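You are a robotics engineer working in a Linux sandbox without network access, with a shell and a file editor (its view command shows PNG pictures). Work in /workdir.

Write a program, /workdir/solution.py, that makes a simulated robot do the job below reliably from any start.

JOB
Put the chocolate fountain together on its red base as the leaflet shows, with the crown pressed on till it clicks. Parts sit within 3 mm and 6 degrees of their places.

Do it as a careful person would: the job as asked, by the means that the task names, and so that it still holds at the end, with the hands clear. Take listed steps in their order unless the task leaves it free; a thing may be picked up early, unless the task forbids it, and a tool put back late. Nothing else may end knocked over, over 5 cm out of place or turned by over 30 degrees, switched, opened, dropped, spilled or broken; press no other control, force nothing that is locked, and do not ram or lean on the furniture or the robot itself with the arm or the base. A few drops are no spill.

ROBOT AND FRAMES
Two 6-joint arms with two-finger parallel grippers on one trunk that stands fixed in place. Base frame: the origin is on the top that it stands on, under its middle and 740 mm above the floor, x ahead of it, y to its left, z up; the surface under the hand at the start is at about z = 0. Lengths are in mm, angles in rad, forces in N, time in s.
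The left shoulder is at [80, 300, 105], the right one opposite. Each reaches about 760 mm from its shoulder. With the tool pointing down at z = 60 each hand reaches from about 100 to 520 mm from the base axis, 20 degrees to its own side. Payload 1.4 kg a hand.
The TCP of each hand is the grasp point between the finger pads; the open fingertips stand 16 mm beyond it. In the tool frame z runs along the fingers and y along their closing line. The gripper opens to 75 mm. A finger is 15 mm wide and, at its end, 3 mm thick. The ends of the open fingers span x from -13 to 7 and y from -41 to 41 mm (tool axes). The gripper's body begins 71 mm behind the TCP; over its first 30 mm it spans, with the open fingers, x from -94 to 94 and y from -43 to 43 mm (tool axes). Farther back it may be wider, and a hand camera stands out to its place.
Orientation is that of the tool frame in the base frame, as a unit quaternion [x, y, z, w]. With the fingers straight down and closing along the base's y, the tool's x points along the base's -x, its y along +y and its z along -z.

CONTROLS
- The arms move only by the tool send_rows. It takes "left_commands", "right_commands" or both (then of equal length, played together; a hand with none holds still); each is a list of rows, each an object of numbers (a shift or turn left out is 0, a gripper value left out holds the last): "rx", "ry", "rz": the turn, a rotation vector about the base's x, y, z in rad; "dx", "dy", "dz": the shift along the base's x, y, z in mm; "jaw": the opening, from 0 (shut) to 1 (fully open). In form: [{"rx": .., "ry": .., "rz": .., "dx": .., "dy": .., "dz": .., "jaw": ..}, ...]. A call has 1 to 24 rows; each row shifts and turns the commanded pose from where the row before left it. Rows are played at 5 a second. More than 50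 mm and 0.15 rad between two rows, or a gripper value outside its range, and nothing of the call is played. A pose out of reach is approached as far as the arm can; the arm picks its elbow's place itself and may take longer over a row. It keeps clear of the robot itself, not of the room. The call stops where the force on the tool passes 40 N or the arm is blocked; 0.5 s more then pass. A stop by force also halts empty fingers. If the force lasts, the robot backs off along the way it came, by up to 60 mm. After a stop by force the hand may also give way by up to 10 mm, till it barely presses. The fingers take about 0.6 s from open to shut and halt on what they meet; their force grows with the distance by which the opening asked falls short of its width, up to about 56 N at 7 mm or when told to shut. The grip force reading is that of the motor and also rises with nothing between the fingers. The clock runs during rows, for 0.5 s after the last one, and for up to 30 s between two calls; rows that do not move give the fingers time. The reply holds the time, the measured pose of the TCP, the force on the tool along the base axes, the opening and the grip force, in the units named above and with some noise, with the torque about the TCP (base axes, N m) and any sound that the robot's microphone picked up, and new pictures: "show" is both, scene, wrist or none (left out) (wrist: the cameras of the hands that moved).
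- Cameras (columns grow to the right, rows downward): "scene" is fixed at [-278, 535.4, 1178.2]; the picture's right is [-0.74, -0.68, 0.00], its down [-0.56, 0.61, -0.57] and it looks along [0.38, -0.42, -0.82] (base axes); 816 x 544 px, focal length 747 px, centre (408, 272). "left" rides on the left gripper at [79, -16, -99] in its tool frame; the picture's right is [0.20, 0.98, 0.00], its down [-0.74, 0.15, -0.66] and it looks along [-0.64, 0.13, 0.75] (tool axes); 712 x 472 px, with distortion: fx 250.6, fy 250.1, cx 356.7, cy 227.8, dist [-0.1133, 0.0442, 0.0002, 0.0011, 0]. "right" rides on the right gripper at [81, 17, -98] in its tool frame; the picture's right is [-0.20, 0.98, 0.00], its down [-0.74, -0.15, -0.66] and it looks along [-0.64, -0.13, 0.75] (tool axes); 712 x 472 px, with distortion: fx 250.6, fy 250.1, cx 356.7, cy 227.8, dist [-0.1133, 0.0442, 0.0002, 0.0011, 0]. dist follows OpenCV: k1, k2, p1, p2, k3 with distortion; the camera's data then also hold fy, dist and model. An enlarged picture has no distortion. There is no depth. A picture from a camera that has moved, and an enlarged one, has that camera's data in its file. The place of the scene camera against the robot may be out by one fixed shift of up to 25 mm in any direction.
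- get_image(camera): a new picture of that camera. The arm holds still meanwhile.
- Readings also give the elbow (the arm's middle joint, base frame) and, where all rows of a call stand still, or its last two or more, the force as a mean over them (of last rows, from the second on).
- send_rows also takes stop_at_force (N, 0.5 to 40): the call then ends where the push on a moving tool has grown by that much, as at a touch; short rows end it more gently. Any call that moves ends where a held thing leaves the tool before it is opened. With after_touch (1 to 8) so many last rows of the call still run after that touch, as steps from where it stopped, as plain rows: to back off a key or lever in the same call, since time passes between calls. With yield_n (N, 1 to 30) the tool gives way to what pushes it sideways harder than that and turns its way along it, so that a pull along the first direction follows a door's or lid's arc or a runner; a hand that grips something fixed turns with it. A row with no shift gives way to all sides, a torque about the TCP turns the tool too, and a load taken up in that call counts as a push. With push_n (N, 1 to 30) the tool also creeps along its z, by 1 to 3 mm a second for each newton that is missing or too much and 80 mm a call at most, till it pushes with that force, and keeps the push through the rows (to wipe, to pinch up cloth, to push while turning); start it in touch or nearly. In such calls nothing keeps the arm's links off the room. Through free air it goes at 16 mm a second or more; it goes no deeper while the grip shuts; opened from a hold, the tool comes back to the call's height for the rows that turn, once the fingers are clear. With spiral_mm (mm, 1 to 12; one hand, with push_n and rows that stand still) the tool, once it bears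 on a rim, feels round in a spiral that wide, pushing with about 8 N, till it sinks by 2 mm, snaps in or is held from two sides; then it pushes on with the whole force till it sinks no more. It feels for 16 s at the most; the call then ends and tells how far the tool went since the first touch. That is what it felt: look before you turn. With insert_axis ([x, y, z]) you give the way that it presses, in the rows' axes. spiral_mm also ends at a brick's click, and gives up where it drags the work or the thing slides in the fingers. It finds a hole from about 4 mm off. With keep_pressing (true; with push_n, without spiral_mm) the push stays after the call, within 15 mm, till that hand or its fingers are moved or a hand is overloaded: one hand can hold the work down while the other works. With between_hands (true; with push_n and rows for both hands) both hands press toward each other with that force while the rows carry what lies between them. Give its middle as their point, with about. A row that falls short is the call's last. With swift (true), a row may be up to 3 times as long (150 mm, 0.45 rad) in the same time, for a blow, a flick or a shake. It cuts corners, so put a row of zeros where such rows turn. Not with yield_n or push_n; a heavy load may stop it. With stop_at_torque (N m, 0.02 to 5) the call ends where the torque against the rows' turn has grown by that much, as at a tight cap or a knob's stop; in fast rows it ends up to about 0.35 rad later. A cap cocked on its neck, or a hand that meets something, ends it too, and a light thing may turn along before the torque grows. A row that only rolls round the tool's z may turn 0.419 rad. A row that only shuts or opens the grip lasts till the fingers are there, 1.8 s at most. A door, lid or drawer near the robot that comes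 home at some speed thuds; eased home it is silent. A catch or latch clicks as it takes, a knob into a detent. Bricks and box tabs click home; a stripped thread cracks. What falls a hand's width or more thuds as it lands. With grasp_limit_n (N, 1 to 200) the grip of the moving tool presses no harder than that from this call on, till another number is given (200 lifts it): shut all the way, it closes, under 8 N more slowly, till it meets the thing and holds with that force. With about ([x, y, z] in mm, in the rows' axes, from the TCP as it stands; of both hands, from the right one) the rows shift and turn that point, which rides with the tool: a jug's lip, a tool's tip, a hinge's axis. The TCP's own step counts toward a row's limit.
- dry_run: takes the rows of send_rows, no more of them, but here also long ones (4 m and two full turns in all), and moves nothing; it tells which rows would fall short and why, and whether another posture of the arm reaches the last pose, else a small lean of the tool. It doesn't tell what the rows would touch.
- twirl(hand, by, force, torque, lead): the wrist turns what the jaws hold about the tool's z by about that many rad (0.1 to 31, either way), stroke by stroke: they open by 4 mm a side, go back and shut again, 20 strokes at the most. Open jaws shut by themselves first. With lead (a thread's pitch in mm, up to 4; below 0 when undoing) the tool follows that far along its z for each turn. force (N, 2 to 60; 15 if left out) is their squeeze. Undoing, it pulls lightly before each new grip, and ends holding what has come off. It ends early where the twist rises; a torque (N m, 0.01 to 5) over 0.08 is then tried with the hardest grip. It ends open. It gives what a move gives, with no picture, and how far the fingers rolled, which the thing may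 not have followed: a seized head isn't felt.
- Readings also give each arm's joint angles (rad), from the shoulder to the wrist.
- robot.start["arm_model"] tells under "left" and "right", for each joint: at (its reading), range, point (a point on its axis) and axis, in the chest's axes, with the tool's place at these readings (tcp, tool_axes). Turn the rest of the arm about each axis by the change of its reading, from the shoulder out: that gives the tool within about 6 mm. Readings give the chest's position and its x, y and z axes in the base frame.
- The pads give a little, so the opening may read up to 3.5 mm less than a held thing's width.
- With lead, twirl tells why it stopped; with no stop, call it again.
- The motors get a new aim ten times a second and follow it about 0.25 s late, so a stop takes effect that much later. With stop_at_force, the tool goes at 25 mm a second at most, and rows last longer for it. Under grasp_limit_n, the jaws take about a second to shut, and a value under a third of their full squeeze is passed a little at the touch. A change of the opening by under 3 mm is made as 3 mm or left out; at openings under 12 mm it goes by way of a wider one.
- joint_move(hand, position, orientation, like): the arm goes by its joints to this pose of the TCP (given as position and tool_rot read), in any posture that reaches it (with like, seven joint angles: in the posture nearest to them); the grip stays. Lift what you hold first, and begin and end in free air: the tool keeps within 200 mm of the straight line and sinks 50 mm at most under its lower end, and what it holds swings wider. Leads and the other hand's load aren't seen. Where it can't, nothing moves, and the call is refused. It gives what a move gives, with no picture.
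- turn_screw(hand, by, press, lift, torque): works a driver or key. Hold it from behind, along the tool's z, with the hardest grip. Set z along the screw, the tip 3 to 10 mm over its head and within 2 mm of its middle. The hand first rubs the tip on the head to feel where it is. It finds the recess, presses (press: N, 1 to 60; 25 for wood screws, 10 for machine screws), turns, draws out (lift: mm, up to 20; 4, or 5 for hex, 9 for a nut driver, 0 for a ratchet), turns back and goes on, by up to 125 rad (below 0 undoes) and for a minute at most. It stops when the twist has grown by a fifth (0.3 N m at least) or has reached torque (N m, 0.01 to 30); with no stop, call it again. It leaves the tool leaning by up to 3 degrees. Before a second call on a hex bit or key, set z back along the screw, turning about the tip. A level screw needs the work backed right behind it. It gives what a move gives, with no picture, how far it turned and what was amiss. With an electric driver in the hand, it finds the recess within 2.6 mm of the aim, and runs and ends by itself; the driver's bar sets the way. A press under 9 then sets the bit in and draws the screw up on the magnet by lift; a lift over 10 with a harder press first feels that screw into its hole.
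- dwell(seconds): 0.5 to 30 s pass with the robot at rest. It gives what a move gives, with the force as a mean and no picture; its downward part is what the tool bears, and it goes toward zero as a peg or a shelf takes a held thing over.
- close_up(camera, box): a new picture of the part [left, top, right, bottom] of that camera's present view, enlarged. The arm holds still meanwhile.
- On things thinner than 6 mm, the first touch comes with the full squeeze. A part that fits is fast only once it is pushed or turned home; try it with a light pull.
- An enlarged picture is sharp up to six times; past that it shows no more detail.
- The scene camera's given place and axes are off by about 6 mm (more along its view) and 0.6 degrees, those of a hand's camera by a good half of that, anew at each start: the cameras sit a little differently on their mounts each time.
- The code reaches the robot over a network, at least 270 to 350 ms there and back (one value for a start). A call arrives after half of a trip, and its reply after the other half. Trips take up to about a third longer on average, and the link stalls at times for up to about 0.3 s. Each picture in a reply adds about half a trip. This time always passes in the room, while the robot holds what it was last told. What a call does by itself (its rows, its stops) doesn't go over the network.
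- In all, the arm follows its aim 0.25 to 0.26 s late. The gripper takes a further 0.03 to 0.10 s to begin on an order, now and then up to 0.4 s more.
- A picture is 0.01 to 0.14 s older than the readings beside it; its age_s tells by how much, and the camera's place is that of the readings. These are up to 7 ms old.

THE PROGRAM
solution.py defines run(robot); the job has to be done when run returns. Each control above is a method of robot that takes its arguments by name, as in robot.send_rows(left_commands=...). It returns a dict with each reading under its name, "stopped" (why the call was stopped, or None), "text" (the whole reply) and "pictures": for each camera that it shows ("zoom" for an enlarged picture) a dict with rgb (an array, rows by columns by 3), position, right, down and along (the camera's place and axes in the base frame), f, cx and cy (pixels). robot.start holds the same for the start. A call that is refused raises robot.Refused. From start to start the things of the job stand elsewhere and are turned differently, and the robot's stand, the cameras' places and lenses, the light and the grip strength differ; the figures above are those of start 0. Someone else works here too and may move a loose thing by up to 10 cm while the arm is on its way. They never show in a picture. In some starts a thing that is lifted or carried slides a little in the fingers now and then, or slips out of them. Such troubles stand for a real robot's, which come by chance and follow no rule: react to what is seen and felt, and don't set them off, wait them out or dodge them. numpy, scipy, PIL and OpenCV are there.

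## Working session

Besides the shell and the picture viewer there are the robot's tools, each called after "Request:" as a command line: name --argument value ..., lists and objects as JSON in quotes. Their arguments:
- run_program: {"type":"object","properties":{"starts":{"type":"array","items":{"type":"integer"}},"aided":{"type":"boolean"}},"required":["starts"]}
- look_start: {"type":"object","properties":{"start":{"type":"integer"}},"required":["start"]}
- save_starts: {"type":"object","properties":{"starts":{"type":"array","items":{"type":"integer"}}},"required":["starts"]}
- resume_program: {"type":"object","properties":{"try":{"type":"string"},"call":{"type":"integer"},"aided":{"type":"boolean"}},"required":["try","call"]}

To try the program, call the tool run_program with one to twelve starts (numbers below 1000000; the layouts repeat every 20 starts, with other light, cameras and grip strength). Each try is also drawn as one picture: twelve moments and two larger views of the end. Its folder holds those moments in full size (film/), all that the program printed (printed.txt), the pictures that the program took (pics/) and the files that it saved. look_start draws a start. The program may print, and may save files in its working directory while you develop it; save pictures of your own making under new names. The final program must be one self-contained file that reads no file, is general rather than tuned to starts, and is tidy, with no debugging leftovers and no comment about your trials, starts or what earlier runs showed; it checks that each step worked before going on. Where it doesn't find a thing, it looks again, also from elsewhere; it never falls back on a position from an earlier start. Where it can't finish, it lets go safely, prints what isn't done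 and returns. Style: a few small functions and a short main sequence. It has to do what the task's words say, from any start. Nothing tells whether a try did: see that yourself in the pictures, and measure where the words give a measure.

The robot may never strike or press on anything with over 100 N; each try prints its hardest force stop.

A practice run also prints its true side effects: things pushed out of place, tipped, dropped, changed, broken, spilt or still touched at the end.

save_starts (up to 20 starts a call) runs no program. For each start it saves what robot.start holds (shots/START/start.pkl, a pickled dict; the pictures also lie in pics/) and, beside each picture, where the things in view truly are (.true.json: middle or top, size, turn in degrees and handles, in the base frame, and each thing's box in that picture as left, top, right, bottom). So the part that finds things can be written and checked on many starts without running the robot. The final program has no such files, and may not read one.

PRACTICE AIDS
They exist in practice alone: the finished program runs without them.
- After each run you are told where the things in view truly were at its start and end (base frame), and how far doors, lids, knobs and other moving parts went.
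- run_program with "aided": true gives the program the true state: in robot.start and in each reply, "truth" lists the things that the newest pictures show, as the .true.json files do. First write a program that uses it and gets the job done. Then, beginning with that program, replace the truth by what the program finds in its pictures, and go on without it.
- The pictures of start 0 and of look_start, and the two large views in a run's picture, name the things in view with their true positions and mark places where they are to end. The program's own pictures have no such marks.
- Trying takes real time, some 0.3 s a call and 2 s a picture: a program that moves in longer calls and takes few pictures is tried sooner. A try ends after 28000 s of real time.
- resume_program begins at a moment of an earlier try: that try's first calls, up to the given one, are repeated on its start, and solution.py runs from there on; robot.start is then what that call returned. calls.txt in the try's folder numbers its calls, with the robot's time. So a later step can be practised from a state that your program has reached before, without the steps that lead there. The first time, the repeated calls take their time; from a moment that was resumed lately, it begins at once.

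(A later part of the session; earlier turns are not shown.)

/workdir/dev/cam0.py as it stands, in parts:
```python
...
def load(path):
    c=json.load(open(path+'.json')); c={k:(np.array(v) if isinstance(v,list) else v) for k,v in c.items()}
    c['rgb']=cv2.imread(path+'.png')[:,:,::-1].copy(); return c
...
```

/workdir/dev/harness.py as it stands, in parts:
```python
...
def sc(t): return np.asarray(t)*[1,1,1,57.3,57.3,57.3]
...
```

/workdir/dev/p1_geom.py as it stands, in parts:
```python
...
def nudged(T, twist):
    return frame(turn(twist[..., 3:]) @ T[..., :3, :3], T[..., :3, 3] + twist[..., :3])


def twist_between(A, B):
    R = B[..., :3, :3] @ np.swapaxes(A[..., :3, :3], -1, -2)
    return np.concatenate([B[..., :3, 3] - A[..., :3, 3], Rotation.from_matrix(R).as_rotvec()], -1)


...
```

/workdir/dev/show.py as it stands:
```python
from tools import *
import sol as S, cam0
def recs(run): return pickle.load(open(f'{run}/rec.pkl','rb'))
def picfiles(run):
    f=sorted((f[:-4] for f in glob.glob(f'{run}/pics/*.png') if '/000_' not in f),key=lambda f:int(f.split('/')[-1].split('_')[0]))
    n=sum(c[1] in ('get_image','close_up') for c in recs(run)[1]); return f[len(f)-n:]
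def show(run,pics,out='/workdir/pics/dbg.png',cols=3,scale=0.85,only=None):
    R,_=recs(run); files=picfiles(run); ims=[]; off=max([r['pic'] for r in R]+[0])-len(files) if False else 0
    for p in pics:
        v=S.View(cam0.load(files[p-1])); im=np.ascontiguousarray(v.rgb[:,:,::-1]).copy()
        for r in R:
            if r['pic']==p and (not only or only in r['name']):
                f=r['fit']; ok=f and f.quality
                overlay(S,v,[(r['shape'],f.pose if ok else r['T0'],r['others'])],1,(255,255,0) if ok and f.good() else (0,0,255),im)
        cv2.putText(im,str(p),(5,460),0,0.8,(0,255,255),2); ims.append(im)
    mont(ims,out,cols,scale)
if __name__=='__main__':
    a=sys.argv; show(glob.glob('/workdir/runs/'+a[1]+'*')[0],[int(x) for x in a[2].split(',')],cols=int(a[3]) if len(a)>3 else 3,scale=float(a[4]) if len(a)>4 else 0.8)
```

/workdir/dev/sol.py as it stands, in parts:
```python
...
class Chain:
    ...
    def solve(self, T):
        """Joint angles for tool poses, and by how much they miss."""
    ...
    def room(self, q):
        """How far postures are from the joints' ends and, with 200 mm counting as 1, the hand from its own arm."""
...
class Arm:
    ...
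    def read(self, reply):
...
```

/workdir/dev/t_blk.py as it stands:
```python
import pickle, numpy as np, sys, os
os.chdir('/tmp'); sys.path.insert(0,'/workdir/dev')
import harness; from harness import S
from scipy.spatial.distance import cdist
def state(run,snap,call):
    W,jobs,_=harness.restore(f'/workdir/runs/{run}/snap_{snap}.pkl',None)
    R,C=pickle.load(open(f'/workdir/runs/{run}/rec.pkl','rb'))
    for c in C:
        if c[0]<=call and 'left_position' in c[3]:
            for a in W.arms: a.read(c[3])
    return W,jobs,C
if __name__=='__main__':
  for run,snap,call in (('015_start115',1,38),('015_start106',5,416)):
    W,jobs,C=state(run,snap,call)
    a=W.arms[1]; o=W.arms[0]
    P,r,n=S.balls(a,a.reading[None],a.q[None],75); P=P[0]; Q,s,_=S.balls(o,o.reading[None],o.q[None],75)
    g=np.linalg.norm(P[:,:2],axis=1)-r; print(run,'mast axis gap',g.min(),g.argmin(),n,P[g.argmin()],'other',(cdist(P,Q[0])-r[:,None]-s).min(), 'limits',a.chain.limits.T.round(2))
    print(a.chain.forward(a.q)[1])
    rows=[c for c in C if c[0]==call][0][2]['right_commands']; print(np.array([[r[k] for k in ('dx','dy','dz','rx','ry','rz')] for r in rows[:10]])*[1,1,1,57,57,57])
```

```bash
cd /workdir/dev; awk '/SNAP 5/,/SNAP 6/' ../runs/019_start415/log.txt | grep -v "step h" | grep -v "tier q\|second sleeve q\|base q\|basin q\|crown q" | cut -c1-170 | head -90; python3 show.py 019_start415 97,98,99,100,101,102,103,104,105 3 0.7
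```

```text
[349] SNAP 5
[349] plan first sleeve right [ 37.   46.1 101.8] [ 354.7 -215.2    4.8]
[352]   travelled left [240.4 426.1 290. ] miss [ 5.5  1.3 -2.4]
[353] STOPPED stopped in row 4 (right hand): the arm was blocked; the commanded pose is now the measured one
[354]   jaws right (66,) -> 65.7 0.0
[356]   travelled right [ 336.4 -234.2  113.6] miss [-2.6 -1.  -1.4]
[357]     fit p93 r first sleeve q0.62 n64 t0.97 s9 sh1.00 ok d [-1.7  3.5 -3.6  0.7  0.2 -0.3] sd [2.9 2.3 1.4] at [ 351.2 -213.4    1.2]
[357]     fit p93 r tower q0.48 n18 t1.00 s7 sh0.42 ok d [-2.1 -3.3  0.6  0.3  0.3 -0. ] sd [2.2 2.4 0.8] at [276.4  98.6  74.9]
[359]     fit p94 r first sleeve q0.60 n241 t0.88 s4 sh1.00 ok d [ 0.9  2.6  0.9  0.1 -0.1  0. ] sd [2.  1.7 1.1] at [ 354.  -212.6    5.7]
[361]     fit p95 r first sleeve q0.66 n146 t1.00 s3 sh1.00 ok d [ 0.3  0.3  1.2  0.   0.  -0. ] sd [2.  1.6 0.9] at [ 354.7 -214.6    5.9]
[364]   jaws right (0,) -> 38.8 51.1
[364] TAKE first sleeve 38.8 [25.   1.4 24.8] [ 0. -0.]
[366]     fit p96 r first sleeve* q0.85 n328 t1.00 s3 sh0.85 ok d [ 1.6 -1.   3.   0.  -0.5  0. ] sd [1.9 1.7 2.3] at [ 357.5 -215.1   47.2]
[366]  HOLD 38.8 [21.8  0.2 24. ] [ 357.3 -215.2   47.3] [-0.5 -0.6]
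[370]   travelled right [278.1  97.3 324.2] miss [ 9.7 16.5 16.7]
[371]     fit p97 r first sleeve* q0.72 n138 t0.91 s1 sh0.82 ok d [ 0.3 -0.  -0.4  0.   1.1 -0.1] sd [1.4 0.7 2. ] at [291.2 124.8 310.1]
[371]  HOLD 38.8 [22.   0.2 24.3] [291.2 124.7 310.1] [-4.2 -5.3]
[372]   jaws left (75,) -> 75.0 0.0
[372]   side view left [ 72.5 169.8 295.4] far 215 angle -120
[372]   side view left [ 96.8 220.4 295.4] far 215 angle -135
[374]   travelled left [216.1 164.2 300.6] miss [ 1.7  2.5 -3.6]
[375]     fit p98 l tower q0.52 n51 t1.00 s0 sh0.53 ok d [-0.4  1.5 -0.9  0.2  0.3  0.1] sd [3.7 4.1 3.8] at [276.4 103.4  73.4]
[375]     fit p98 l first sleeve* q0.58 n26 t0.64 s19 sh0.85 ok d [  5.   -4.  -14.4  -1.6   0.3  -0.8] sd [4.3 3.2 4.1] at [294.  118.9 295.7]
[376]     fit p99 r first sleeve* q0.76 n95 t0.97 s1 sh0.84 ok d [ 0.8 -0.1  0.   0.  -0.3  0. ] sd [1.2 0.5 1. ] at [292.3 121.3 287.5]
[376]     fit p99 r tower q0.20 n35 t0.85 s18 sh0.35 BAD d [-6.1 -1.9  5.2  0.5 -0.  -0.3] sd [2.1 2.3 1.9] at [279.1  98.   79.6]
[377]     fit p100 l tower q0.56 n121 t0.84 s1 sh0.34 ok d [-0.7  0.3  0.6 -0.1  0.1 -0. ] sd [1.8 0.5 1.8] at [276.2 104.5  75. ]
[377]     fit p100 l first sleeve* q0.13 n20 t0.21 s25 sh0.78 BAD d [-7.1  2.4 -1.1 -0.  -0.   0.5] sd [2.4 0.6 0.5] at [287.  125.8 286.3]
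[377]     fit p100 l first sleeve* q0.69 n93 t0.77 s3 sh0.69 ok d [-7.2  2.3  9.   2.  -0.3  0.1] sd [6.5 6.  8. ] at [286.9 125.8 296.5]
[377]   look h 222.4 off [ 14.  -18.7] tilt [-3.2  4.3] -> h 222.2 off [ 18.5 -13.4] tilt [-3.8  4.7]  
[378] TEXT right hand out of reach, approached as far as the arm can: row 1 (row 1: the arm can't take that pose from this posture; short by 5.0 mm and 0.035 rad)
[381]   lowered (197, 12, 0.3) True h 191.9 off [-6.7  6.4] tilt [ 2.1 -1.6] lag [-17.6  16.2 -17.7] F [ 0.1  1.1 -2.1]
[385]     fit p101 r tower q0.34 n74 t0.92 s31 sh0.41 ok d [-12.2  -3.2   0.6   0.5   0.9  -0.6] sd [2.4 2.5 2.4] at [280.7  92.   74.9]
[385]     fit p101 r first sleeve* q0.14 n19 t0.69 s1 sh0.74 BAD d [-0.2 -0.6 -1.1  0.3 -0.3  0. ] sd [1.5 1.7 1.1] at [280.1 106.7 276.4]
[385]     fit p101 r first sleeve* q0.80 n214 t0.96 s1 sh0.85 ok d [-1.8 -0.3 -9.2  1.1  0.2  0. ] sd [6.2 6.2 8.1] at [280.  105.2 268.3]
[386]     fit p102 l tower q0.56 n116 t0.91 s2 sh0.33 ok d [-1.3  0.4  1.5 -0.1 -0.1  0. ] sd [1.7 0.5 1.7] at [276.7 103.6  75.9]
[386]     fit p102 l first sleeve* q0.20 n28 t0.28 s4 sh0.74 BAD d [-1.6  1.5  0.9 -0.1 -0.   0. ] sd [1.8 1.1 1.1] at [279.  107.3 269.2]
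[386]     fit p102 l first sleeve* q0.81 n62 t0.92 s3 sh0.46 ok d [ 2.1  1.2 13.6 -0.8 -2.2 -0. ] sd [6.3 6.1 8.1] at [282.2 105.5 281.9]
[386]   look h 199.7 off [ 1.6 -2.4] tilt [-0.2  1. ] -> h 207.5 off [ 1.1 -3.7] tilt [1.3 1.5]  
[390]     fit p103 r tower q0.33 n72 t0.93 s6 sh0.42 ok d [-3.3 -0.   0.7  0.1  0.2 -0.1] sd [1.6 1.1 2.2] at [277.9  99.4  75.1]
[390]     fit p103 r first sleeve* q0.13 n16 t0.70 s3 sh0.68 BAD d [ 0.9  2.1  0.9 -0.7 -0.3 -0. ] sd [1.6 1.5 1.4] at [278.2 104.3 275.9]
[390]     fit p103 r first sleeve* q0.81 n207 t0.93 s3 sh0.85 ok d [  0.8   2.5 -13.8   1.5  -1.8   0. ] sd [6.2 6.2 8.1] at [277.7 104.2 261.2]
[391]     fit p104 l tower q0.60 n63 t0.80 s1 sh0.17 ok d [-1.   0.3  1.  -0.1 -0.   0. ] sd [1.7 0.5 1.7] at [276.9 103.3  75.4]
[391]     fit p104 l first sleeve* q0.21 n30 t0.30 s22 sh0.73 BAD d [-2.1  0.8  4.7  0.   0.1 -0. ] sd [1.8 1.1 1.1] at [276.1 105.8 266. ]
[391]     fit p104 l first sleeve* q0.60 n70 t0.84 s3 sh0.60 ok d [-2.6  0.4 13.2 -1.3 -1.9 -0. ] sd [6.3 6.1 8.1] at [275.5 105.6 274.5]
[391]   look h 199.3 off [ 0.4 -2.2] tilt [-0.1  1. ] -> h 200.0 off [2.4 2.4] tilt [-0.4  0.5]  
[395]     fit p105 r tower q0.46 n77 t0.94 s3 sh0.31 ok d [-1.5 -0.6  2.2 -0.2 -0.  -0.1] sd [1.4 0.7 1.9] at [278.4 101.1  76.6]
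[395]     fit p105 r first sleeve* q0.15 n22 t0.66 s5 sh0.78 BAD d [0.3 0.7 3.1 0.6 0.2 0. ] sd [1.6 1.5 1.4] at [277.  101.2 271. ]
[395]     fit p105 r first sleeve* q0.85 n226 t0.94 s3 sh0.85 ok d [ -1.3  -1.6 -13.4   1.1  -2.1  -0. ] sd [6.2 6.2 8.1] at [279.3  99.8 254.5]
[396]     fit p106 l first sleeve* q0.15 n26 t0.32 s3 sh0.48 BAD d [-0.1  0.2 -1.6 -0.  -0.  -0. ] sd [1.8 1.  1.1] at [279.3 100.  253. ]
[396]     fit p106 l tower q0.58 n68 t0.89 s0 sh0.19 ok d [-0.7  0.1  0.4 -0.  -0.  -0. ] sd [1.7 0.5 1.7] at [277.  103.   74.8]
[396]     fit p106 l first sleeve* q0.73 n70 t0.91 s3 sh0.59 ok d [-3.4  0.1 12.2 -0.9 -0.1  0. ] sd [6.3 6.1 8.1] at [276.2 101.4 266.7]
[396]   look h 193.6 off [-0.8  1.3] tilt [ 0.3 -0.3] -> h 192.2 off [-2.1  2.3] tilt [-1.4 -1.5]  
[402]   aligned (195,) [ 0.  -0.2  0. ] h 191.9 off [-0.8  0.3] tilt [ 0.4 -0. ] lag [-16.   16.8 -18.6] F [ 3.1 -4.   5.3]
[403]   lowered (190.5, 2.2, 0.2) True h 191.0 off [-1.3 -0. ] tilt [0.4 0. ] lag [-16.6  16.5 -17.8] F [ 3.2 -3.3  5.3]
[407]   lowered (186, 1.6, 0.2, 5) False h 190.8 off [ 1.4 -1.1] tilt [-0.9  0.8] lag [-14.3  15.8 -11.1] F [ 1.9 -2.3  5.2]
[412]     fit p107 r tower q0.65 n84 t0.94 s4 sh0.24 ok d [-0.4  2.1 -0.  -0.   0.1  0.1] sd [1.9 1.6 2.6] at [275.4 102.1  74.4]
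[412]     fit p107 r first sleeve* q0.16 n24 t0.71 s1 sh0.80 BAD d [-0.3 -0.1  1.5 -0.4 -0.1  0. ] sd [1.5 1.5 1.4] at [278.9 100.6 266.5]
[412]     fit p107 r first sleeve* q0.80 n108 t0.90 s3 sh0.84 ok d [ -1.8  -3.2 -12.1  -0.4   0.1   0. ] sd [6.2 6.2 8.1] at [282.   99.3 252.9]
[413]     fit p108 l first sleeve* q0.15 n21 t0.41 s1 sh0.42 BAD d [ 0.2 -1.   0.5  0.1  0.1 -0.1] sd [1.8 1.1 1.2] at [281.8  98.3 253.4]
[413]     fit p108 l tower q0.62 n82 t0.90 s1 sh0.21 ok d [-0.6  0.5  0.8 -0.  -0.   0. ] sd [1.7 0.5 1.7] at [277.2 103.3  75.2]
[413]     fit p108 l first sleeve* q0.68 n86 t0.91 s3 sh0.42 ok d [-1.8 -0.2 12.7  0.3  0.  -0. ] sd [6.3 6.1 8.1] at [280.3 100.  265.6]
[413]   look h 192.0 off [-1.2  0.7] tilt [ 0.6 -0.2] -> h 191.1 off [-4.4 -1.4] tilt [0.5 0.1]  
[417]     fit p109 r tower q0.38 n85 t0.95 s1 sh0.43 ok d [ 0.1  0.2 -1.3  0.   0.1 -0. ] sd [1.4 0.7 1.9] at [277.3 102.7  73.1]
[417]     fit p109 r first sleeve* q0.14 n20 t0.69 s8 sh0.79 BAD d [-0.5  1.8  3.8  0.5  0.2 -0. ] sd [1.6 1.5 1.5] at [276.5 100.7 274.4]
[417]     fit p109 r first sleeve* q0.66 n86 t0.91 s2 sh0.84 ok d [ -0.4  -1.6 -12.    0.2   0.2  -0. ] sd [6.2 6.2 8.1] at [279.9 101.1 258.6]
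[418]     fit p110 l first sleeve* q0.10 n16 t0.36 s1 sh0.47 BAD d [ 0.3 -0.9  1.1  0.1  0.1 -0. ] sd [1.7 1.  1.1] at [279.8 100.  259.9]
[418]     fit p110 l tower q0.62 n70 t0.85 s1 sh0.18 ok d [-0.5  0.2  0.6 -0.1 -0.   0. ] sd [1.7 0.5 1.7] at [277.1 103.1  75. ]
[418]     fit p110 l first sleeve* q0.73 n68 t0.94 s2 sh0.57 ok d [-1.5 -1.4 11.9 -0.  -0.4 -0. ] sd [6.2 6.1 8.1] at [278.  100.4 270.7]
[418]   look h 196.0 off [-0.7 -0.1] tilt [0.4 0.5] -> h 196.2 off [-3.6  0.9] tilt [0.7 0.6]  
[422]     fit p111 r tower q0.48 n85 t0.94 s10 sh0.34 ok d [-0.7 -1.7  1.3  0.  -0.1 -0.1] sd [1.3 0.6 1.8] at [279.1 102.1  75.7]
[422]     fit p111 r first sleeve* q0.15 n19 t0.68 s4 sh0.71 BAD d [ 0.9 -1.4  0.4  0.2  0.3 -0. ] sd [1.5 1.4 1.4] at [278.3 101.1 268.9]
[422]     fit p111 r first sleeve* q0.82 n213 t0.95 s2 sh0.85 ok d [  0.4  -1.3 -11.6   0.2  -1.2  -0. ] sd [6.2 6.2 8.1] at [278.3 100.7 256.8]
[423]     fit p112 l first sleeve* q0.15 n25 t0.36 s9 sh0.48 BAD d [ 0.2 -0.  -2.7 -0.  -0.   0. ] sd [1.7 1.  1. ] at [278.5 100.5 254.3]
[423]     fit p112 l tower q0.64 n71 t0.90 s0 sh0.17 ok d [-0.3  0.2  0.3 -0.1 -0.   0. ] sd [1.6 0.5 1.7] at [277.2 103.1  74.7]
[423]     fit p112 l first sleeve* q0.67 n63 t0.94 s2 sh0.59 ok d [-1.4 -0.1 12.  -0.3 -0.6 -0. ] sd [6.2 6.1 8.1] at [276.9 101.1 268.9]
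[423]   look h 194.3 off [-1.8  0.9] tilt [0.7 0.4] -> h 194.4 off [-2.7  1.7] tilt [-0.2  0.5]  
[426]   aligned (195,) [ 0.  -0.2  0. ] h 195.1 off [ 0.2 -0. ] tilt [-0.  -0.1] lag [-16.3  13.3 -13.1] F [ 0.6 -0.9  1.7]
[429]   lowered (190.5, 2.2, 0.2) True h 191.2 off [1.3 0.8] tilt [-0.4 -0.3] lag [-14.4  14.9 -11.8] F [ 1.9 -3.3  5.9]
[434]   lowered (186, 1.6, 0.2, 5) False h 189.7 off [1.4 0.3] tilt [-1.   0.2] lag [-11.4  16.2  -5.1] F [-2.3  3.3 -1. ]
[439]     fit p113 r tower q0.40 n81 t0.95 s2 sh0.39 ok d [-0.2 -0.5  2.8 -0.  -0.1 -0. ] sd [1.8 1.4 2.4] at [277.9 102.5  77.2]
[439]     fit p113 r first sleeve* q0.15 n19 t0.66 s2 sh0.70 BAD d [ 0.5 -1.2 -0.5  0.2  0.  -0. ] sd [1.5 1.4 1.4] at [280.  102.6 270.4]
[439]     fit p113 r first sleeve* q0.81 n209 t0.95 s2 sh0.85 ok d [ -0.2  -0.9 -12.1   0.4  -0.5  -0. ] sd [6.2 6.2 8.1] at [279.8 101.9 258.7]
[440]     fit p114 l first sleeve* q0.13 n18 t0.26 s1 sh0.72 BAD d [ 0.1 -0.7  1.   0.  -0.  -0. ] sd [1.7 1.1 1.2] at [279.6 101.2 259.7]
[440]     fit p114 l tower q0.63 n68 t0.82 s0 sh0.17 ok d [-0.4 -0.   0.2 -0.1 -0.   0. ] sd [1.6 0.5 1.7] at [277.1 102.9  74.6]
[440]     fit p114 l first sleeve* q0.69 n63 t0.92 s3 sh0.57 ok d [-2.3 -0.6 12.6 -0.5  0.1  0. ] sd [6.2 6.1 8.1] at [277.4 102.3 271.3]
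[440]   look h 197.0 off [-0.4 -0.5] tilt [-0.4  0. ] -> h 196.8 off [-1.7  1. ] tilt [-0.6 -0.9]  
[444]     fit p115 r tower q0.48 n87 t0.94 s5 sh0.34 ok d [-0.5  0.7  1.4 -0.2  0.   0.1] sd [1.3 0.5 1.8] at [276.8 102.2  75.9]
[444]     fit p115 r first sleeve* q0.14 n21 t0.71 s1 sh0.80 BAD d [ 0.5  0.2  0.5 -0.7  0.1  0. ] sd [1.5 1.4 1.4] at [277.  100.5 269.7]
[444]     fit p115 r first sleeve* q0.83 n222 t0.94 s3 sh0.85 ok d [ -0.7  -2.7 -12.8  -0.4  -0.4   0. ] sd [6.2 6.2 8.1] at [279.9  99.5 256.3]
[445]     fit p116 l first sleeve* q0.15 n23 t0.39 s9 sh0.43 BAD d [-0.2 -0.1  2.8  0.1  0.  -0. ] sd [1.7 1.  1. ] at [279.7  99.5 259.2]
```

```bash
cd /workdir/dev; python3 - <<'E'
import pickle, numpy as np
import sol as S
np.set_printoptions(precision=2,suppress=True,linewidth=220)
R,C=pickle.load(open('../runs/019_start415/rec.pkl','rb'))
for c in C:
    if 364<=c[0]<=384:
        r=c[3]; print(c[0],c[1],[k for k in c[2]][:2],len(c[2].get('right_commands',[])),r.get('time'),r.get('right_position'),r.get('right_joint angles'),r.get('stopped'))
        if c[0] in (369,370,378): print('    ',r['text'][:600].replace('\n',' | '))
print([c for c in C if c[0]==375][0][3].keys())
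E
```

```text
364 send_rows ['right_commands'] 4 579.9 [364.6, -215.6, 76.0] [0.049, -0.391, 0.0, 2.655, -0.075, 1.019, -0.499] None
365 send_rows ['right_commands'] 12 583.2 [365.6, -215.1, 115.8] [0.051, -0.463, 0.0, 2.529, 0.117, 1.019, -0.496] None
366 close_up ['camera', 'box'] 0 None None None None
367 dry_run ['right_commands'] 24 None None None None
368 dry_run ['right_commands'] 24 None None None None
369 send_rows ['right_commands'] 24 590.6 [176.8, -83.4, 348.7] [0.45, -0.599, 0.0, 1.819, 0.916, 0.375, -0.71] None
     time: 590.6 | left_position: [258.6, 427.4, 293.1] | left_tool_rot: [-0.315, 0.863, 0.107, 0.381] | left_wrist_force: [-0.4, 0.0, 0.0] | left_moment: [0.03, -0.02, 0.04] | left_opening: 69.8 | left_grip_force: 0.2 | left_joint angles: [-0.562, -0.506, 0.0, 1.66, 1.175, 1.616, 0.119] | left_elbow: [-31.1, 242.0, 336.1] | right_position: [176.8, -83.4, 348.7] | right_tool_rot: [0.624, -0.457, -0.438, -0.459] | right_wrist_force: [-1.9, 0.9, -1.8] | right_moment: [0.03, 0.0, -0.07] | right_opening: 38.8 | right_grip_force: 50.9 | right_joint angles: [0.45, -0.599, 0.0, 1.819, 0.916, 0.375, -0.71] | right_elbow: [-56.0, -356.0, 
370 send_rows ['right_commands'] 17 594.8 [280.0, 138.5, 381.1] [0.951, 0.567, 0.0, 0.314, 1.239, 0.962, -0.574] None
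     time: 594.8 | left_position: [258.6, 427.4, 293.1] | left_tool_rot: [-0.315, 0.863, 0.107, 0.381] | left_wrist_force: [0.7, -0.5, -0.1] | left_moment: [0.01, -0.03, 0.01] | left_opening: 69.8 | left_grip_force: 0.2 | left_joint angles: [-0.562, -0.506, 0.0, 1.66, 1.175, 1.616, 0.119] | left_elbow: [-31.1, 242.0, 336.1] | right_position: [280.0, 138.5, 381.1] | right_tool_rot: [0.681, -0.501, -0.344, -0.409] | right_wrist_force: [-0.7, -1.3, -2.2] | right_moment: [0.5, -0.36, 0.04] | right_opening: 38.8 | right_grip_force: 51.6 | right_joint angles: [0.951, 0.567, 0.0, 0.314, 1.239, 0.962, -0.574] | right_elbow: [153.8, -168.
371 close_up ['camera', 'box'] 0 None None None None
372 send_rows ['left_commands'] 0 597.3 [283.5, 143.3, 371.8] [0.951, 0.56, 0.0, 0.37, 1.204, 0.965, -0.574] None
373 dry_run ['left_commands'] 0 None None None None
374 send_rows ['left_commands'] 0 602.8 [282.7, 142.0, 373.5] [0.951, 0.557, 0.0, 0.37, 1.206, 0.965, -0.574] None
375 get_image ['camera'] 0 None None None None
376 close_up ['camera', 'box'] 0 None None None None
377 close_up ['camera', 'box'] 0 None None None None
378 send_rows ['right_commands'] 4 606.7 [282.6, 141.9, 373.8] [0.953, 0.557, 0.0, 0.37, 1.206, 0.965, -0.574] None
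     time: 606.7 | left_position: [230.5, 157.3, 303.0] | left_tool_rot: [0.217, 0.861, -0.149, 0.436] | left_wrist_force: [0.7, -0.6, 1.7] | left_moment: [0.04, 0.05, -0.05] | left_opening: 75.0 | left_grip_force: 0.1 | left_joint angles: [0.782, -0.653, 0.0, 1.761, 1.086, 1.738, 0.202] | left_elbow: [-40.0, 399.0, 315.0] | right_position: [282.6, 141.9, 373.8] | right_tool_rot: [0.682, -0.504, -0.343, -0.404] | right_wrist_force: [-2.1, -1.9, -9.9] | right_moment: [0.55, -0.42, 0.01] | right_opening: 38.8 | right_grip_force: 50.7 | right_joint angles: [0.953, 0.557, 0.0, 0.37, 1.206, 0.965, -0.574] | right_elbow: [152.1, -170.0
379 dwell ['seconds'] 0 608.5 [282.6, 141.8, 373.9] [0.953, 0.555, 0.0, 0.37, 1.206, 0.965, -0.574] None
380 send_rows ['right_commands'] 5 610.4 [266.5, 113.2, 348.2] [0.944, 0.414, 0.0, 0.635, 1.223, 0.965, -0.571] None
381 send_rows ['right_commands'] 5 612.3 [273.4, 116.9, 336.7] [0.937, 0.412, 0.0, 0.689, 1.185, 0.963, -0.581] None
382 send_rows ['right_commands'] 3 613.7 [277.4, 122.1, 343.4] [0.935, 0.415, 0.0, 0.681, 1.152, 0.958, -0.585] None
383 send_rows ['right_commands'] 2 615.0 [278.3, 124.1, 338.1] [0.935, 0.414, 0.0, 0.703, 1.136, 0.958, -0.585] None
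384 send_rows ['right_commands'] 2 616.3 [278.4, 124.5, 346.4] [0.935, 0.414, 0.0, 0.682, 1.133, 0.958, -0.585] None
dict_keys(['stopped', 'text', 'taken'])
```

```bash
cd /workdir/dev; python3 - <<'E'
import pickle, numpy as np
from t_blk import *
np.set_printoptions(precision=2,suppress=True,linewidth=220)
W,jobs,C=state('019_start415',5,349)
a=W.arms[1]; aim=a.aim
for c in C:
    if 349<c[0]<=392 and c[1] in('send_rows','dwell'):
        r=c[3]
        for row in c[2].get('right_commands',[]):
            aim=S.nudged(aim,np.array([row[k] for k in ('dx','dy','dz','rx','ry','rz')]))
        a.read(r)
        if r['stopped']: aim=a.reading
        q,m=a.chain.solve(aim[None])
        print(c[0],len(c[2].get('right_commands',[])),'aim',aim[:3,3],'lag',harness.sc(S.twist_between(aim,a.reading)),'q aim',q[0],'q',a.q,'F',a.force)
for c in C:
    if c[0] in (367,368,370,378): print(c[0],[l for l in c[3]['text'].split('\n') if ':' not in l[:22] or 'row' in l])
rows=[c for c in C if c[0]==370][0][2]['right_commands']; print(np.array([[r[k] for k in ('dx','dy','dz','rx','ry','rz')] for r in rows])*[1,1,1,57,57,57])
E
```

```text
351 0 aim [169.1  27.6 330.8] lag [0.   0.1  0.   0.09 0.03 0.05] q aim [ 1.47 -0.26  1.55  0.86  2.16  0.48] q [ 1.47 -0.26  1.55  0.85  2.16  0.48] F [-0.1 -0.1  0.2]
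352 0 aim [169.1  27.6 330.8] lag [0.   0.1  0.   0.09 0.03 0.05] q aim [ 1.47 -0.26  1.55  0.86  2.16  0.48] q [ 1.47 -0.26  1.55  0.85  2.16  0.48] F [ 1.3 -0.3 -0.7]
353 4 aim [169.2  27.7 330.8] lag [0. 0. 0. 0. 0. 0.] q aim [ 1.47 -0.26  1.55  0.85  2.16  0.48] q [ 1.47 -0.26  1.55  0.85  2.16  0.48] F [ 0.  -0.3  0.7]
354 0 aim [169.2  27.7 330.8] lag [0. 0. 0. 0. 0. 0.] q aim [ 1.47 -0.26  1.55  0.85  2.16  0.48] q [ 1.47 -0.26  1.55  0.85  2.16  0.48] F [ 0.7 -0.8 -0.3]
356 19 aim [ 352.27 -238.83  146.83] lag [-2.27 -0.97 -1.63 -0.01  0.83 -0.82] q aim [-0.05 -0.55  2.43  0.35  0.96 -0.59] q [-0.04 -0.56  2.43  0.36  0.98 -0.58] F [-0.7  1.3  0.2]
358 5 aim [ 361.06 -223.7   103.68] lag [-2.66  0.4   0.22 -0.17  0.23  0.6 ] q aim [ 0.03 -0.48  2.58  0.1   1.02 -0.54] q [ 0.03 -0.48  2.57  0.12  1.01 -0.55] F [-0.7 -1.3  1.6]
360 4 aim [ 365.58 -215.95   73.09] lag [-3.18 -0.55 -0.49 -0.44  0.16  0.74] q aim [ 0.05 -0.38  2.66 -0.09  1.03 -0.5 ] q [ 0.05 -0.39  2.66 -0.07  1.02 -0.52] F [-0.6  0.   2.1]
362 2 aim [ 365.85 -214.99   74.61] lag [-2.85 -0.41 -1.61 -0.43  0.11  0.46] q aim [ 0.05 -0.38  2.66 -0.09  1.02 -0.49] q [ 0.05 -0.39  2.66 -0.08  1.02 -0.5 ] F [-2.3 -0.3  0.2]
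363 2 aim [ 365.64 -215.57   75.8 ] lag [-2.34 -0.83 -2.2  -0.3   0.11  0.22] q aim [ 0.05 -0.39  2.65 -0.08  1.02 -0.49] q [ 0.05 -0.39  2.66 -0.07  1.02 -0.5 ] F [ 0.6  0.3 -2.2]
364 4 aim [ 365.64 -215.57   75.8 ] lag [-1.04 -0.03  0.2  -0.24 -0.15  0.08] q aim [ 0.05 -0.39  2.65 -0.08  1.02 -0.49] q [ 0.05 -0.39  2.65 -0.07  1.02 -0.5 ] F [ 0.5 -0.3 -0.3]
365 12 aim [ 365.64 -215.57  115.8 ] lag [-0.04  0.47 -0.   -0.   -0.38  0.33] q aim [ 0.05 -0.46  2.52  0.13  1.02 -0.49] q [ 0.05 -0.46  2.53  0.12  1.02 -0.5 ] F [ 1.2 -0.3 -2.8]
369 24 aim [171.4  -84.29 349.24] lag [ 5.4   0.89 -0.54  0.   -0.72 -1.47] q aim [ 0.45 -0.59  1.81  0.96  0.35 -0.74] q [ 0.45 -0.6   1.82  0.92  0.38 -0.71] F [-1.9  0.9 -1.8]
370 17 aim [272.2  124.4  360.68] lag [ 7.8  14.1  20.42  5.81 -3.88  0.45] q aim [ 0.95  0.61  0.24  1.39  0.97 -0.57] q [ 0.95  0.57  0.31  1.24  0.96 -0.57] F [-0.7 -1.3 -2.2]
372 0 aim [272.2  124.4  360.68] lag [11.3  18.9  11.12  5.08 -3.46  0.38] q aim [ 0.95  0.61  0.24  1.39  0.97 -0.57] q [ 0.95  0.56  0.37  1.2   0.96 -0.57] F [ -9.5 -12.3 -23. ]
374 0 aim [272.2  124.4  360.68] lag [10.5  17.6  12.82  5.2  -3.56  0.42] q aim [ 0.95  0.61  0.24  1.39  0.97 -0.57] q [ 0.95  0.56  0.37  1.21  0.96 -0.57] F [-1.8 -2.4 -9.2]
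378 4 aim [264.72 105.74 357.05] lag [17.88 36.16 16.75  9.97 -7.32  0.23] q aim [ 0.94  0.61  0.22  1.53  0.95 -0.58] q [ 0.95  0.56  0.37  1.21  0.96 -0.57] F [-2.1 -1.9 -9.9]
379 0 aim [264.72 105.74 357.05] lag [17.88 36.06 16.85  9.97 -7.32  0.23] q aim [ 0.94  0.61  0.22  1.53  0.95 -0.58] q [ 0.95  0.56  0.37  1.21  0.96 -0.57] F [-2.2 -2.6 -8.9]
380 5 aim [262.48  96.47 343.91] lag [ 4.02 16.73  4.29  5.04 -3.38 -0.34] q aim [ 0.93  0.61  0.22  1.54  0.95 -0.59] q [ 0.94  0.41  0.64  1.22  0.96 -0.57] F [-0.1  0.3  1.8]
381 5 aim [267.77 101.37 337.54] lag [ 5.63 15.53 -0.84  3.98 -3.   -0.61] q aim [ 0.92  0.54  0.39  1.45  0.95 -0.6 ] q [ 0.94  0.41  0.69  1.19  0.96 -0.58] F [-1.1 -0.1 -2.1]
382 3 aim [271.64 107.4  341.88] lag [ 5.76 14.7   1.52  4.19 -3.46 -0.84] q aim [ 0.92  0.58  0.33  1.44  0.93 -0.61] q [ 0.94  0.41  0.68  1.15  0.96 -0.58] F [0.6 0.6 1.4]
383 2 aim [271.32 107.94 340.16] lag [ 6.98 16.16 -2.06  3.93 -3.19 -0.7 ] q aim [ 0.92  0.54  0.41  1.4   0.93 -0.61] q [ 0.94  0.41  0.7   1.14  0.96 -0.58] F [2.5 2.9 2.7]
384 2 aim [270.44 107.06 342.46] lag [ 7.96 17.44  3.94  5.06 -4.1  -0.82] q aim [ 0.92  0.57  0.35  1.44  0.94 -0.6 ] q [ 0.94  0.41  0.68  1.13  0.96 -0.58] F [-3.6 -2.9 -4.7]
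387 3 aim [267.23 104.06 329.45] lag [ 7.57 17.04  1.15  4.63 -4.07 -0.35] q aim [ 0.91  0.39  0.73  1.23  0.91 -0.59] q [ 0.93  0.33  0.89  1.02  0.93 -0.58] F [3.5 3.8 6.1]
388 2 aim [267.55 102.87 331.45] lag [ 6.35 16.93 -0.85  4.22 -4.15 -0.31] q aim [ 0.91  0.37  0.75  1.21  0.91 -0.58] q [ 0.93  0.31  0.92  1.    0.93 -0.57] F [2.8 2.7 3.5]
389 2 aim [268.56 102.75 333.53] lag [ 8.34 17.55  4.57  5.13 -4.89 -0.65] q aim [ 0.91  0.39  0.72  1.22  0.9  -0.58] q [ 0.93  0.32  0.89  1.    0.93 -0.57] F [-3.2 -3.1 -4.7]
392 3 aim [271.95 100.64 328.08] lag [ 7.55 16.46 -1.88  3.86 -3.76 -0.93] q aim [ 0.9   0.37  0.78  1.19  0.9  -0.59] q [ 0.92  0.31  0.94  0.99  0.93 -0.57] F [2.7 4.3 4. ]
367 ['every row is in reach']
368 ['every row is in reach']
370 ["right joints allow a turn about the tool's z of: [0.0, -1.396]"]
378 ["right hand out of reach, approached as far as the arm can: row 1 (row 1: the arm can't take that pose from this posture; short by 5.0 mm and 0.035 rad)", "right joints allow a turn about the tool's z of: [0.0, -1.396]"]
[[ 6.82 16.35  3.65 -0.88  0.02 -0.27]
 [ 7.41 16.2   2.39 -1.12 -0.   -0.31]
 [ 7.42 15.74  1.69 -1.24 -0.03 -0.29]
 [ 7.32 15.23  1.23 -1.31 -0.06 -0.27]
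 [ 7.14 14.7   0.9  -1.34 -0.09 -0.26]
 [ 6.94 14.14  0.61 -1.36 -0.11 -0.24]
 [ 6.7  13.59  0.43 -1.35 -0.13 -0.23]
 [ 6.46 13.04  0.31 -1.32 -0.14 -0.22]
 [ 6.22 12.52  0.2  -1.3  -0.15 -0.21]
 [ 5.99 12.02  0.1  -1.27 -0.15 -0.2 ]
 [ 5.78 11.58  0.06 -1.23 -0.16 -0.19]
 [ 5.59 11.19 -0.01 -1.21 -0.16 -0.18]
 [ 5.44 10.87 -0.05 -1.18 -0.16 -0.18]
 [ 5.32 10.62 -0.08 -1.16 -0.16 -0.17]
 [ 5.15 10.49  0.   -1.14 -0.14 -0.17]
 [ 5.09 10.41  0.02 -1.13 -0.14 -0.17]
 [ 0.    0.    0.    0.    0.    0.  ]]
```

```bash
cd /workdir/dev; python3 - <<'E'
import pickle, numpy as np
from t_blk import *
np.set_printoptions(precision=2,suppress=True,linewidth=220)
W,jobs,C=state('019_start415',5,349)
a=W.arms[1]; print(a.chain.limits.T)
for c in C:
    if c[0] in (370,): print(c[0],c[3]['text'])
aim=a.aim
for c in C:
    if 349<c[0]<=370 and c[1] in('send_rows','dwell'):
        r=c[3]
        for row in c[2].get('right_commands',[]):
            aim=S.nudged(aim,np.array([row[k] for k in ('dx','dy','dz','rx','ry','rz')]))
            if c[0]>=369:
                q,m=a.chain.solve(aim[None]); print(c[0],aim[:3,3],q[0],m,a.chain.room(q))
        a.read(r)
        if r['stopped']: aim=a.reading
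E
grep -c "out of reach" ../runs/01[789]*/log.txt | grep -v ":0"
```

```text
[[-2.58 -1.54  0.03 -1.54  0.03 -2.06]
 [ 3.02  2.06  3.05  1.54  3.11  2.06]]
370 time: 594.8
left_position: [258.6, 427.4, 293.1]
left_tool_rot: [-0.315, 0.863, 0.107, 0.381]
left_wrist_force: [0.7, -0.5, -0.1]
left_moment: [0.01, -0.03, 0.01]
left_opening: 69.8
left_grip_force: 0.2
left_joint angles: [-0.562, -0.506, 0.0, 1.66, 1.175, 1.616, 0.119]
left_elbow: [-31.1, 242.0, 336.1]
right_position: [280.0, 138.5, 381.1]
right_tool_rot: [0.681, -0.501, -0.344, -0.409]
right_wrist_force: [-0.7, -1.3, -2.2]
right_moment: [0.5, -0.36, 0.04]
right_opening: 38.8
right_grip_force: 51.6
right_joint angles: [0.951, 0.567, 0.0, 0.314, 1.239, 0.962, -0.574]
right_elbow: [153.8, -168.1, 327.9]
right joints allow a turn about the tool's z of: [0.0, -1.396]
chest position: [0.2, -0.1, 105.1]
chest axes: [[1.0, 0.0, 0.0], [0.0, 1.0, 0.0], [0.0, 0.0, 1.0]]
stops so far: 5
369 [ 354.79 -219.59  115.19] [ 0.03 -0.51  2.55  0.16  1.01 -0.51] [0.] [0.48]
369 [ 343.81 -223.56  114.62] [ 0.01 -0.57  2.58  0.19  0.99 -0.53] [0.] [0.42]
369 [ 332.62 -227.49  114.09] [-0.   -0.63  2.6   0.24  0.98 -0.54] [0.] [0.37]
369 [ 321.21 -231.62  113.46] [-0.03 -0.68  2.62  0.29  0.97 -0.56] [0.] [0.31]
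369 [ 309.51 -235.97  112.72] [-0.05 -0.74  2.63  0.35  0.95 -0.59] [0.] [0.26]
369 [ 298.77 -238.79  113.37] [-0.08 -0.8   2.64  0.41  0.93 -0.62] [0.01] [0.21]
369 [ 296.07 -230.49  123.58] [-0.06 -0.8   2.61  0.44  0.9  -0.62] [0.01] [0.21]
369 [ 292.97 -221.93  134.18] [-0.04 -0.81  2.58  0.48  0.87 -0.63] [0.01] [0.22]
369 [ 289.43 -213.13  145.22] [-0.01 -0.81  2.54  0.51  0.85 -0.64] [0.02] [0.23]
369 [ 285.4  -204.09  156.7 ] [ 0.01 -0.81  2.5   0.54  0.82 -0.65] [0.03] [0.24]
369 [ 280.86 -194.84  168.63] [ 0.03 -0.8   2.47  0.57  0.79 -0.66] [0.] [0.26]
369 [ 275.73 -185.43  181.  ] [ 0.06 -0.8   2.42  0.61  0.76 -0.67] [0.03] [0.29]
369 [ 270.01 -175.91  193.8 ] [ 0.08 -0.79  2.38  0.64  0.72 -0.68] [0.02] [0.31]
369 [ 263.72 -166.31  206.99] [ 0.11 -0.78  2.34  0.67  0.69 -0.69] [0.02] [0.34]
369 [ 256.76 -156.76  220.54] [ 0.14 -0.77  2.29  0.7   0.66 -0.7 ] [0.02] [0.38]
369 [ 249.22 -147.27  234.41] [ 0.17 -0.76  2.24  0.74  0.62 -0.71] [0.01] [0.42]
369 [ 241.06 -137.98  248.53] [ 0.2  -0.74  2.19  0.77  0.59 -0.72] [0.01] [0.46]
369 [ 232.35 -128.94  262.85] [ 0.24 -0.72  2.14  0.8   0.55 -0.73] [0.01] [0.47]
369 [ 223.1  -120.26  277.31] [ 0.27 -0.7   2.08  0.83  0.52 -0.73] [0.01] [0.48]
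369 [ 213.41 -111.97  291.84] [ 0.3  -0.68  2.03  0.86  0.48 -0.74] [0.01] [0.45]
369 [ 203.29 -104.2   306.36] [ 0.34 -0.66  1.97  0.89  0.45 -0.74] [0.02] [0.41]
369 [192.88 -96.94 320.81] [ 0.38 -0.64  1.92  0.91  0.41 -0.74] [0.02] [0.38]
369 [182.2  -90.33 335.13] [ 0.41 -0.61  1.86  0.94  0.38 -0.74] [0.02] [0.35]
369 [171.4  -84.29 349.24] [ 0.45 -0.59  1.81  0.96  0.35 -0.74] [0.] [0.31]
370 [178.22 -67.94 352.89] [ 0.53 -0.56  1.79  0.86  0.43 -0.64] [0.] [0.4]
370 [185.63 -51.74 355.28] [ 0.6  -0.5   1.75  0.81  0.5  -0.6 ] [0.01] [0.47]
370 [193.05 -36.   356.97] [ 0.66 -0.45  1.71  0.79  0.57 -0.57] [0.] [0.53]
370 [200.37 -20.76 358.2 ] [ 0.71 -0.38  1.66  0.78  0.62 -0.56] [0.] [0.59]
370 [207.52  -6.06 359.09] [ 0.75 -0.32  1.6   0.79  0.67 -0.55] [0.] [0.63]
370 [214.46   8.08 359.7 ] [ 0.78 -0.26  1.53  0.8   0.71 -0.55] [0.] [0.68]
370 [221.16  21.67 360.13] [ 0.81 -0.19  1.46  0.82  0.75 -0.55] [0.] [0.71]
370 [227.62  34.71 360.44] [ 0.83 -0.13  1.39  0.85  0.78 -0.55] [0.02] [0.69]
370 [233.83  47.22 360.64] [ 0.85 -0.06  1.31  0.88  0.81 -0.55] [0.01] [0.66]
370 [239.82  59.25 360.74] [ 0.87  0.    1.23  0.91  0.84 -0.55] [0.01] [0.62]
370 [245.6   70.82 360.8 ] [ 0.89  0.07  1.14  0.95  0.87 -0.56] [0.] [0.58]
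370 [251.2   82.01 360.78] [ 0.9   0.14  1.04  1.    0.89 -0.56] [0.] [0.54]
370 [256.63  92.88 360.73] [ 0.92  0.21  0.93  1.05  0.91 -0.56] [0.] [0.49]
370 [261.95 103.5  360.65] [ 0.93  0.3   0.8   1.11  0.93 -0.57] [0.] [0.42]
370 [267.11 113.98 360.66] [ 0.94  0.4   0.63  1.2   0.95 -0.57] [0.] [0.34]
370 [272.2  124.4  360.68] [ 0.95  0.61  0.24  1.39  0.97 -0.57] [0.57] [0.11]
370 [272.2  124.4  360.68] [ 0.95  0.61  0.24  1.39  0.97 -0.57] [0.57] [0.11]
../runs/017_start203/log.txt:1
../runs/019_start415/log.txt:1
../runs/019_start456/log.txt:1
```

```bash
cd /workdir/dev; cat t_sim.py ed.py; python3 - <<'E'
import pickle, numpy as np, glob
import sol as S
np.set_printoptions(precision=2,suppress=True,linewidth=220)
for run in sorted(glob.glob('../runs/01[789]_*')):
    R,C=pickle.load(open(run+'/rec.pkl','rb'))
    e=[(min(c[3]['left_joint angles'][3],c[3]['right_joint angles'][3]),c[0]) for c in C if 'left_position' in c[3]]
    # how far the idle arm moved between replies
    mv=[]; last=None
    for c in C:
        if 'left_position' not in c[3]: continue
        if last is not None and c[1]=='send_rows':
            for s in ('left','right'):
                if s+'_commands' not in c[2]: mv.append((round(float(np.linalg.norm(np.subtract(c[3][s+'_position'],last[s+'_position']))),1),c[0]))
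        last=c[3]
    print(run[-12:],'least elbow',min(e),'idle moves',sorted(mv)[-4:])
E
```

```text
"""kinematic dry run of the whole job on true places"""
from tools import *
import sol as S, sys
from sol import *
OUT=[]; CUR={}
S.Arm.reaches=lambda s,p:s.postures(p)[1].min()>-0.02
def play(s,aims,rest=1,jaw=None):
    if len(aims): s.aim=s.reading=aims[-1]; s.q=s.chain.solve(s.reading)[0]; CUR['rows']+=len(aims)
    if jaw is not None: s.opening=jaw*75 or CUR['job'].width
S.Arm.play=play
S.World.picture=lambda *a:None
S.World.observe=lambda *a:{}
S.World.shake=lambda *a:None
S.sight=lambda *a:True
S.Fitting.press=lambda F:setattr(F.job.part,'clicked',True)
S.Fitting.thread=lambda F,g,l:F.arm.shove(F.arm.miss(F.pose(F.job.seat),np.zeros(3)))
def sees(W,arm,view): return not arm.load
S.sees_stack=sees
fol=S.Arm.follow
def follow(s,poses,pace=28.):
    W=CUR['W']; name=sys._getframe(1).f_code.co_name; up=sys._getframe(2).f_code.co_name
    if name=='travel':
        gap,room=clearance(W,s,poses,s.opening)
        if gap.min()<8 or room.min()<0: OUT.append(f"{CUR['job'].part.name}/{up}/{s.side[0]} gap {gap.min():.0f}@{gap.argmin()}/{len(gap)} room {room.min():.2f}")
    return fol(s,poses,pace)
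S.Arm.follow=follow
sv=S.side_views
def side(*a):
    n=0
    for r in sv(*a):
        if n: OUT.append(CUR['job'].part.name+' next SIDE')
        n+=1; yield r
    OUT.append(CUR['job'].part.name+' NO SIDE')
S.side_views=side
cg=S.choose_grasp
def choose(W,j,t):
    g=cg(W,j,t); PL.append(f"{g.arm.side[0]}{g.dip/DEG:.0f}/{g.take_yaw/DEG:.0f}"); return g
S.choose_grasp=choose; PL=[]
S.print=lambda *a:OUT.append(f"{CUR['job'].part.name} !{a[0]}")
def trial(st,seed=None,noise=None):
    PL.clear(); ng=np.random.default_rng(noise); shift=np.r_[ng.normal(size=2)*[9,4],0]*(noise is not None)
    start=pickle.load(open(f'/workdir/shots/{st}/start.pkl','rb'))
    class R: pass
    R.start=start; base,jobs=leaflet(); W=World(R,[base]+[j.part for j in jobs]); tr=truth(st); OUT.clear(); CUR.update(W=W,rows=0)
    for p in W.parts:
        k=[i for i,(n,x) in enumerate(tr) if n in p.name][0]; W.put(p,frame(p=tr.pop(k)[1]+shift),spread(1,1,1))
    for a in W.arms if noise is not None else []: a.offsets=ng.normal(size=6)*np.array([.7,1.3,1.3,2.5,2.5,2.5])*DEG*0.8; a.shift=ng.normal(size=3)*3
    for a in W.arms: a.aim=a.reading=a.as_read(outlook(a,-35,220,290,45)[None])[0]; a.q=a.chain.solve(a.reading)[0]; a.force=np.zeros(3)
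    t=time.time(); g=np.random.default_rng(seed); sides=''
    for j in jobs:
        CUR['job']=j
        if seed is not None:
            for _ in range(100):
                a=g.uniform(0,6.3); d=g.uniform(40,100); T=nudged(j.part.pose,np.r_[d*np.cos(a),d*np.sin(a),0,0,0,0])
                if 160<T[0,3]<440 and all(np.linalg.norm((o.pose-T)[:2,3])>o.shape.radius+j.part.shape.radius+25 for o in W.parts if o is not j.part): j.part.pose=T; break
        at=j.part.pose[:2,3].round(); S.survey=lambda W:None
        if not assemble(W,j): OUT[:]=[*dict.fromkeys(OUT),f"{j.part.name} FAIL at {at}"]
        W.put(j.part,raised(j.carrier.pose,j.seat),spread(1,1,1),carrier=j.carrier)
        for a in W.arms: a.load=None
    print(st,int(base.pose[1,3]),f"{time.time()-t:.0f}s rows {CUR['rows']}",' '.join(PL),'|','; '.join(OUT),flush=True)
if __name__=='__main__':
    for st in eval(sys.argv[1]): trial(st%20,st if 'm' in sys.argv[2:] else None,st if 'n' in sys.argv[2:] else None)
def sub(path,a,b,cnt=1):
    s=open(path).read(); assert a in s,(path,a); open(path,'w').write(s.replace(a,b,cnt))
def between(path,a,b,new):
    s=open(path).read(); i=s.index(a); j=s.index(b,i) if b else len(s); open(path,'w').write(s[:i]+new+s[j:])
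017_start200 least elbow (0.904, 578) idle moves [(0.9, 299), (1.1, 369), (1.2, 152), (1.2, 513)]
017_start202 least elbow (0.754, 452) idle moves [(1.0, 309), (1.1, 55), (1.2, 155), (1.3, 590)]
017_start203 least elbow (0.717, 597) idle moves [(0.9, 236), (0.9, 462), (1.1, 55), (2.1, 59)]
017_start204 least elbow (0.574, 582) idle moves [(0.8, 424), (0.9, 33), (1.0, 99), (1.2, 555)]
017_start206 least elbow (0.613, 580) idle moves [(0.7, 256), (0.8, 2), (0.9, 302), (1.0, 239)]
017_start210 least elbow (0.688, 589) idle moves [(0.9, 161), (0.9, 305), (1.3, 304), (1.4, 527)]
017_start212 least elbow (0.654, 626) idle moves [(1.0, 254), (1.2, 604), (1.4, 7), (1.6, 467)]
017_start213 least elbow (0.6, 450) idle moves [(1.0, 640), (1.1, 177), (1.1, 242), (1.4, 7)]
017_start214 least elbow (0.607, 593) idle moves [(1.2, 236), (1.2, 297), (1.4, 534), (1.5, 57)]
017_start215 least elbow (0.768, 1525) idle moves [(1.0, 1808), (1.3, 7), (1.3, 175), (1.3, 1532)]
017_start218 least elbow (0.571, 169) idle moves [(0.7, 410), (0.8, 96), (0.8, 680), (0.9, 381)]
017_start219 least elbow (0.681, 597) idle moves [(0.8, 160), (0.8, 182), (0.8, 261), (1.0, 301)]
018_start301 least elbow (0.852, 603) idle moves [(0.8, 312), (0.9, 337), (1.0, 245), (1.5, 409)]
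018_start304 least elbow (0.543, 662) idle moves [(0.7, 477), (0.8, 441), (0.8, 503), (1.0, 588)]
018_start305 least elbow (0.426, 189) idle moves [(0.8, 527), (0.9, 38), (1.0, 333), (1.2, 63)]
018_start307 least elbow (0.552, 209) idle moves [(0.9, 484), (1.1, 677), (1.7, 273), (1.8, 517)]
018_start308 least elbow (0.829, 448) idle moves [(1.0, 448), (1.1, 59), (1.1, 89), (1.3, 54)]
018_start309 least elbow (0.56, 610) idle moves [(1.0, 474), (1.1, 4), (1.1, 232), (1.3, 191)]
018_start311 least elbow (0.677, 597) idle moves [(0.8, 448), (0.9, 249), (1.0, 56), (1.3, 4)]
018_start312 least elbow (0.588, 624) idle moves [(1.0, 7), (1.0, 317), (1.1, 272), (1.5, 276)]
018_start315 least elbow (0.386, 404) idle moves [(1.0, 303), (1.2, 50), (1.3, 240), (1.9, 2)]
018_start316 least elbow (0.71, 664) idle moves [(0.9, 166), (0.9, 323), (1.0, 129), (1.0, 660)]
018_start317 least elbow (0.52, 175) idle moves [(0.9, 265), (0.9, 337), (0.9, 458), (1.4, 68)]
018_start319 least elbow (0.731, 621) idle moves [(0.7, 255), (0.8, 58), (0.9, 306), (1.2, 18)]
019_start400 least elbow (0.642, 629) idle moves [(0.9, 539), (1.0, 20), (1.0, 182), (1.0, 456)]
019_start403 least elbow (0.696, 628) idle moves [(0.9, 185), (0.9, 390), (0.9, 419), (1.2, 531)]
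019_start406 least elbow (0.609, 646) idle moves [(0.8, 618), (0.9, 55), (0.9, 151), (1.5, 583)]
019_start409 least elbow (0.766, 708) idle moves [(1.0, 190), (1.0, 264), (1.0, 337), (1.0, 434)]
019_start410 least elbow (0.731, 611) idle moves [(0.8, 12), (0.8, 473), (0.9, 308), (1.1, 24)]
019_start413 least elbow (0.99, 629) idle moves [(0.9, 269), (1.0, 675), (1.1, 465), (1.4, 536)]
019_start414 least elbow (0.592, 660) idle moves [(0.8, 350), (0.8, 415), (0.9, 192), (0.9, 271)]
019_start415 least elbow (0.314, 370) idle moves [(0.8, 604), (1.7, 272), (2.3, 374), (11.0, 372)]
019_start416 least elbow (0.733, 604) idle moves [(1.0, 380), (1.3, 452), (1.4, 410), (1.5, 108)]
019_start418 least elbow (0.419, 182) idle moves [(0.9, 673), (1.1, 261), (1.2, 523), (1.5, 106)]
019_start436 least elbow (0.716, 614) idle moves [(0.9, 238), (0.9, 373), (1.3, 180), (3.1, 57)]
019_start456 least elbow (0.579, 622) idle moves [(1.0, 191), (1.0, 384), (1.1, 579), (1.3, 163)]
```

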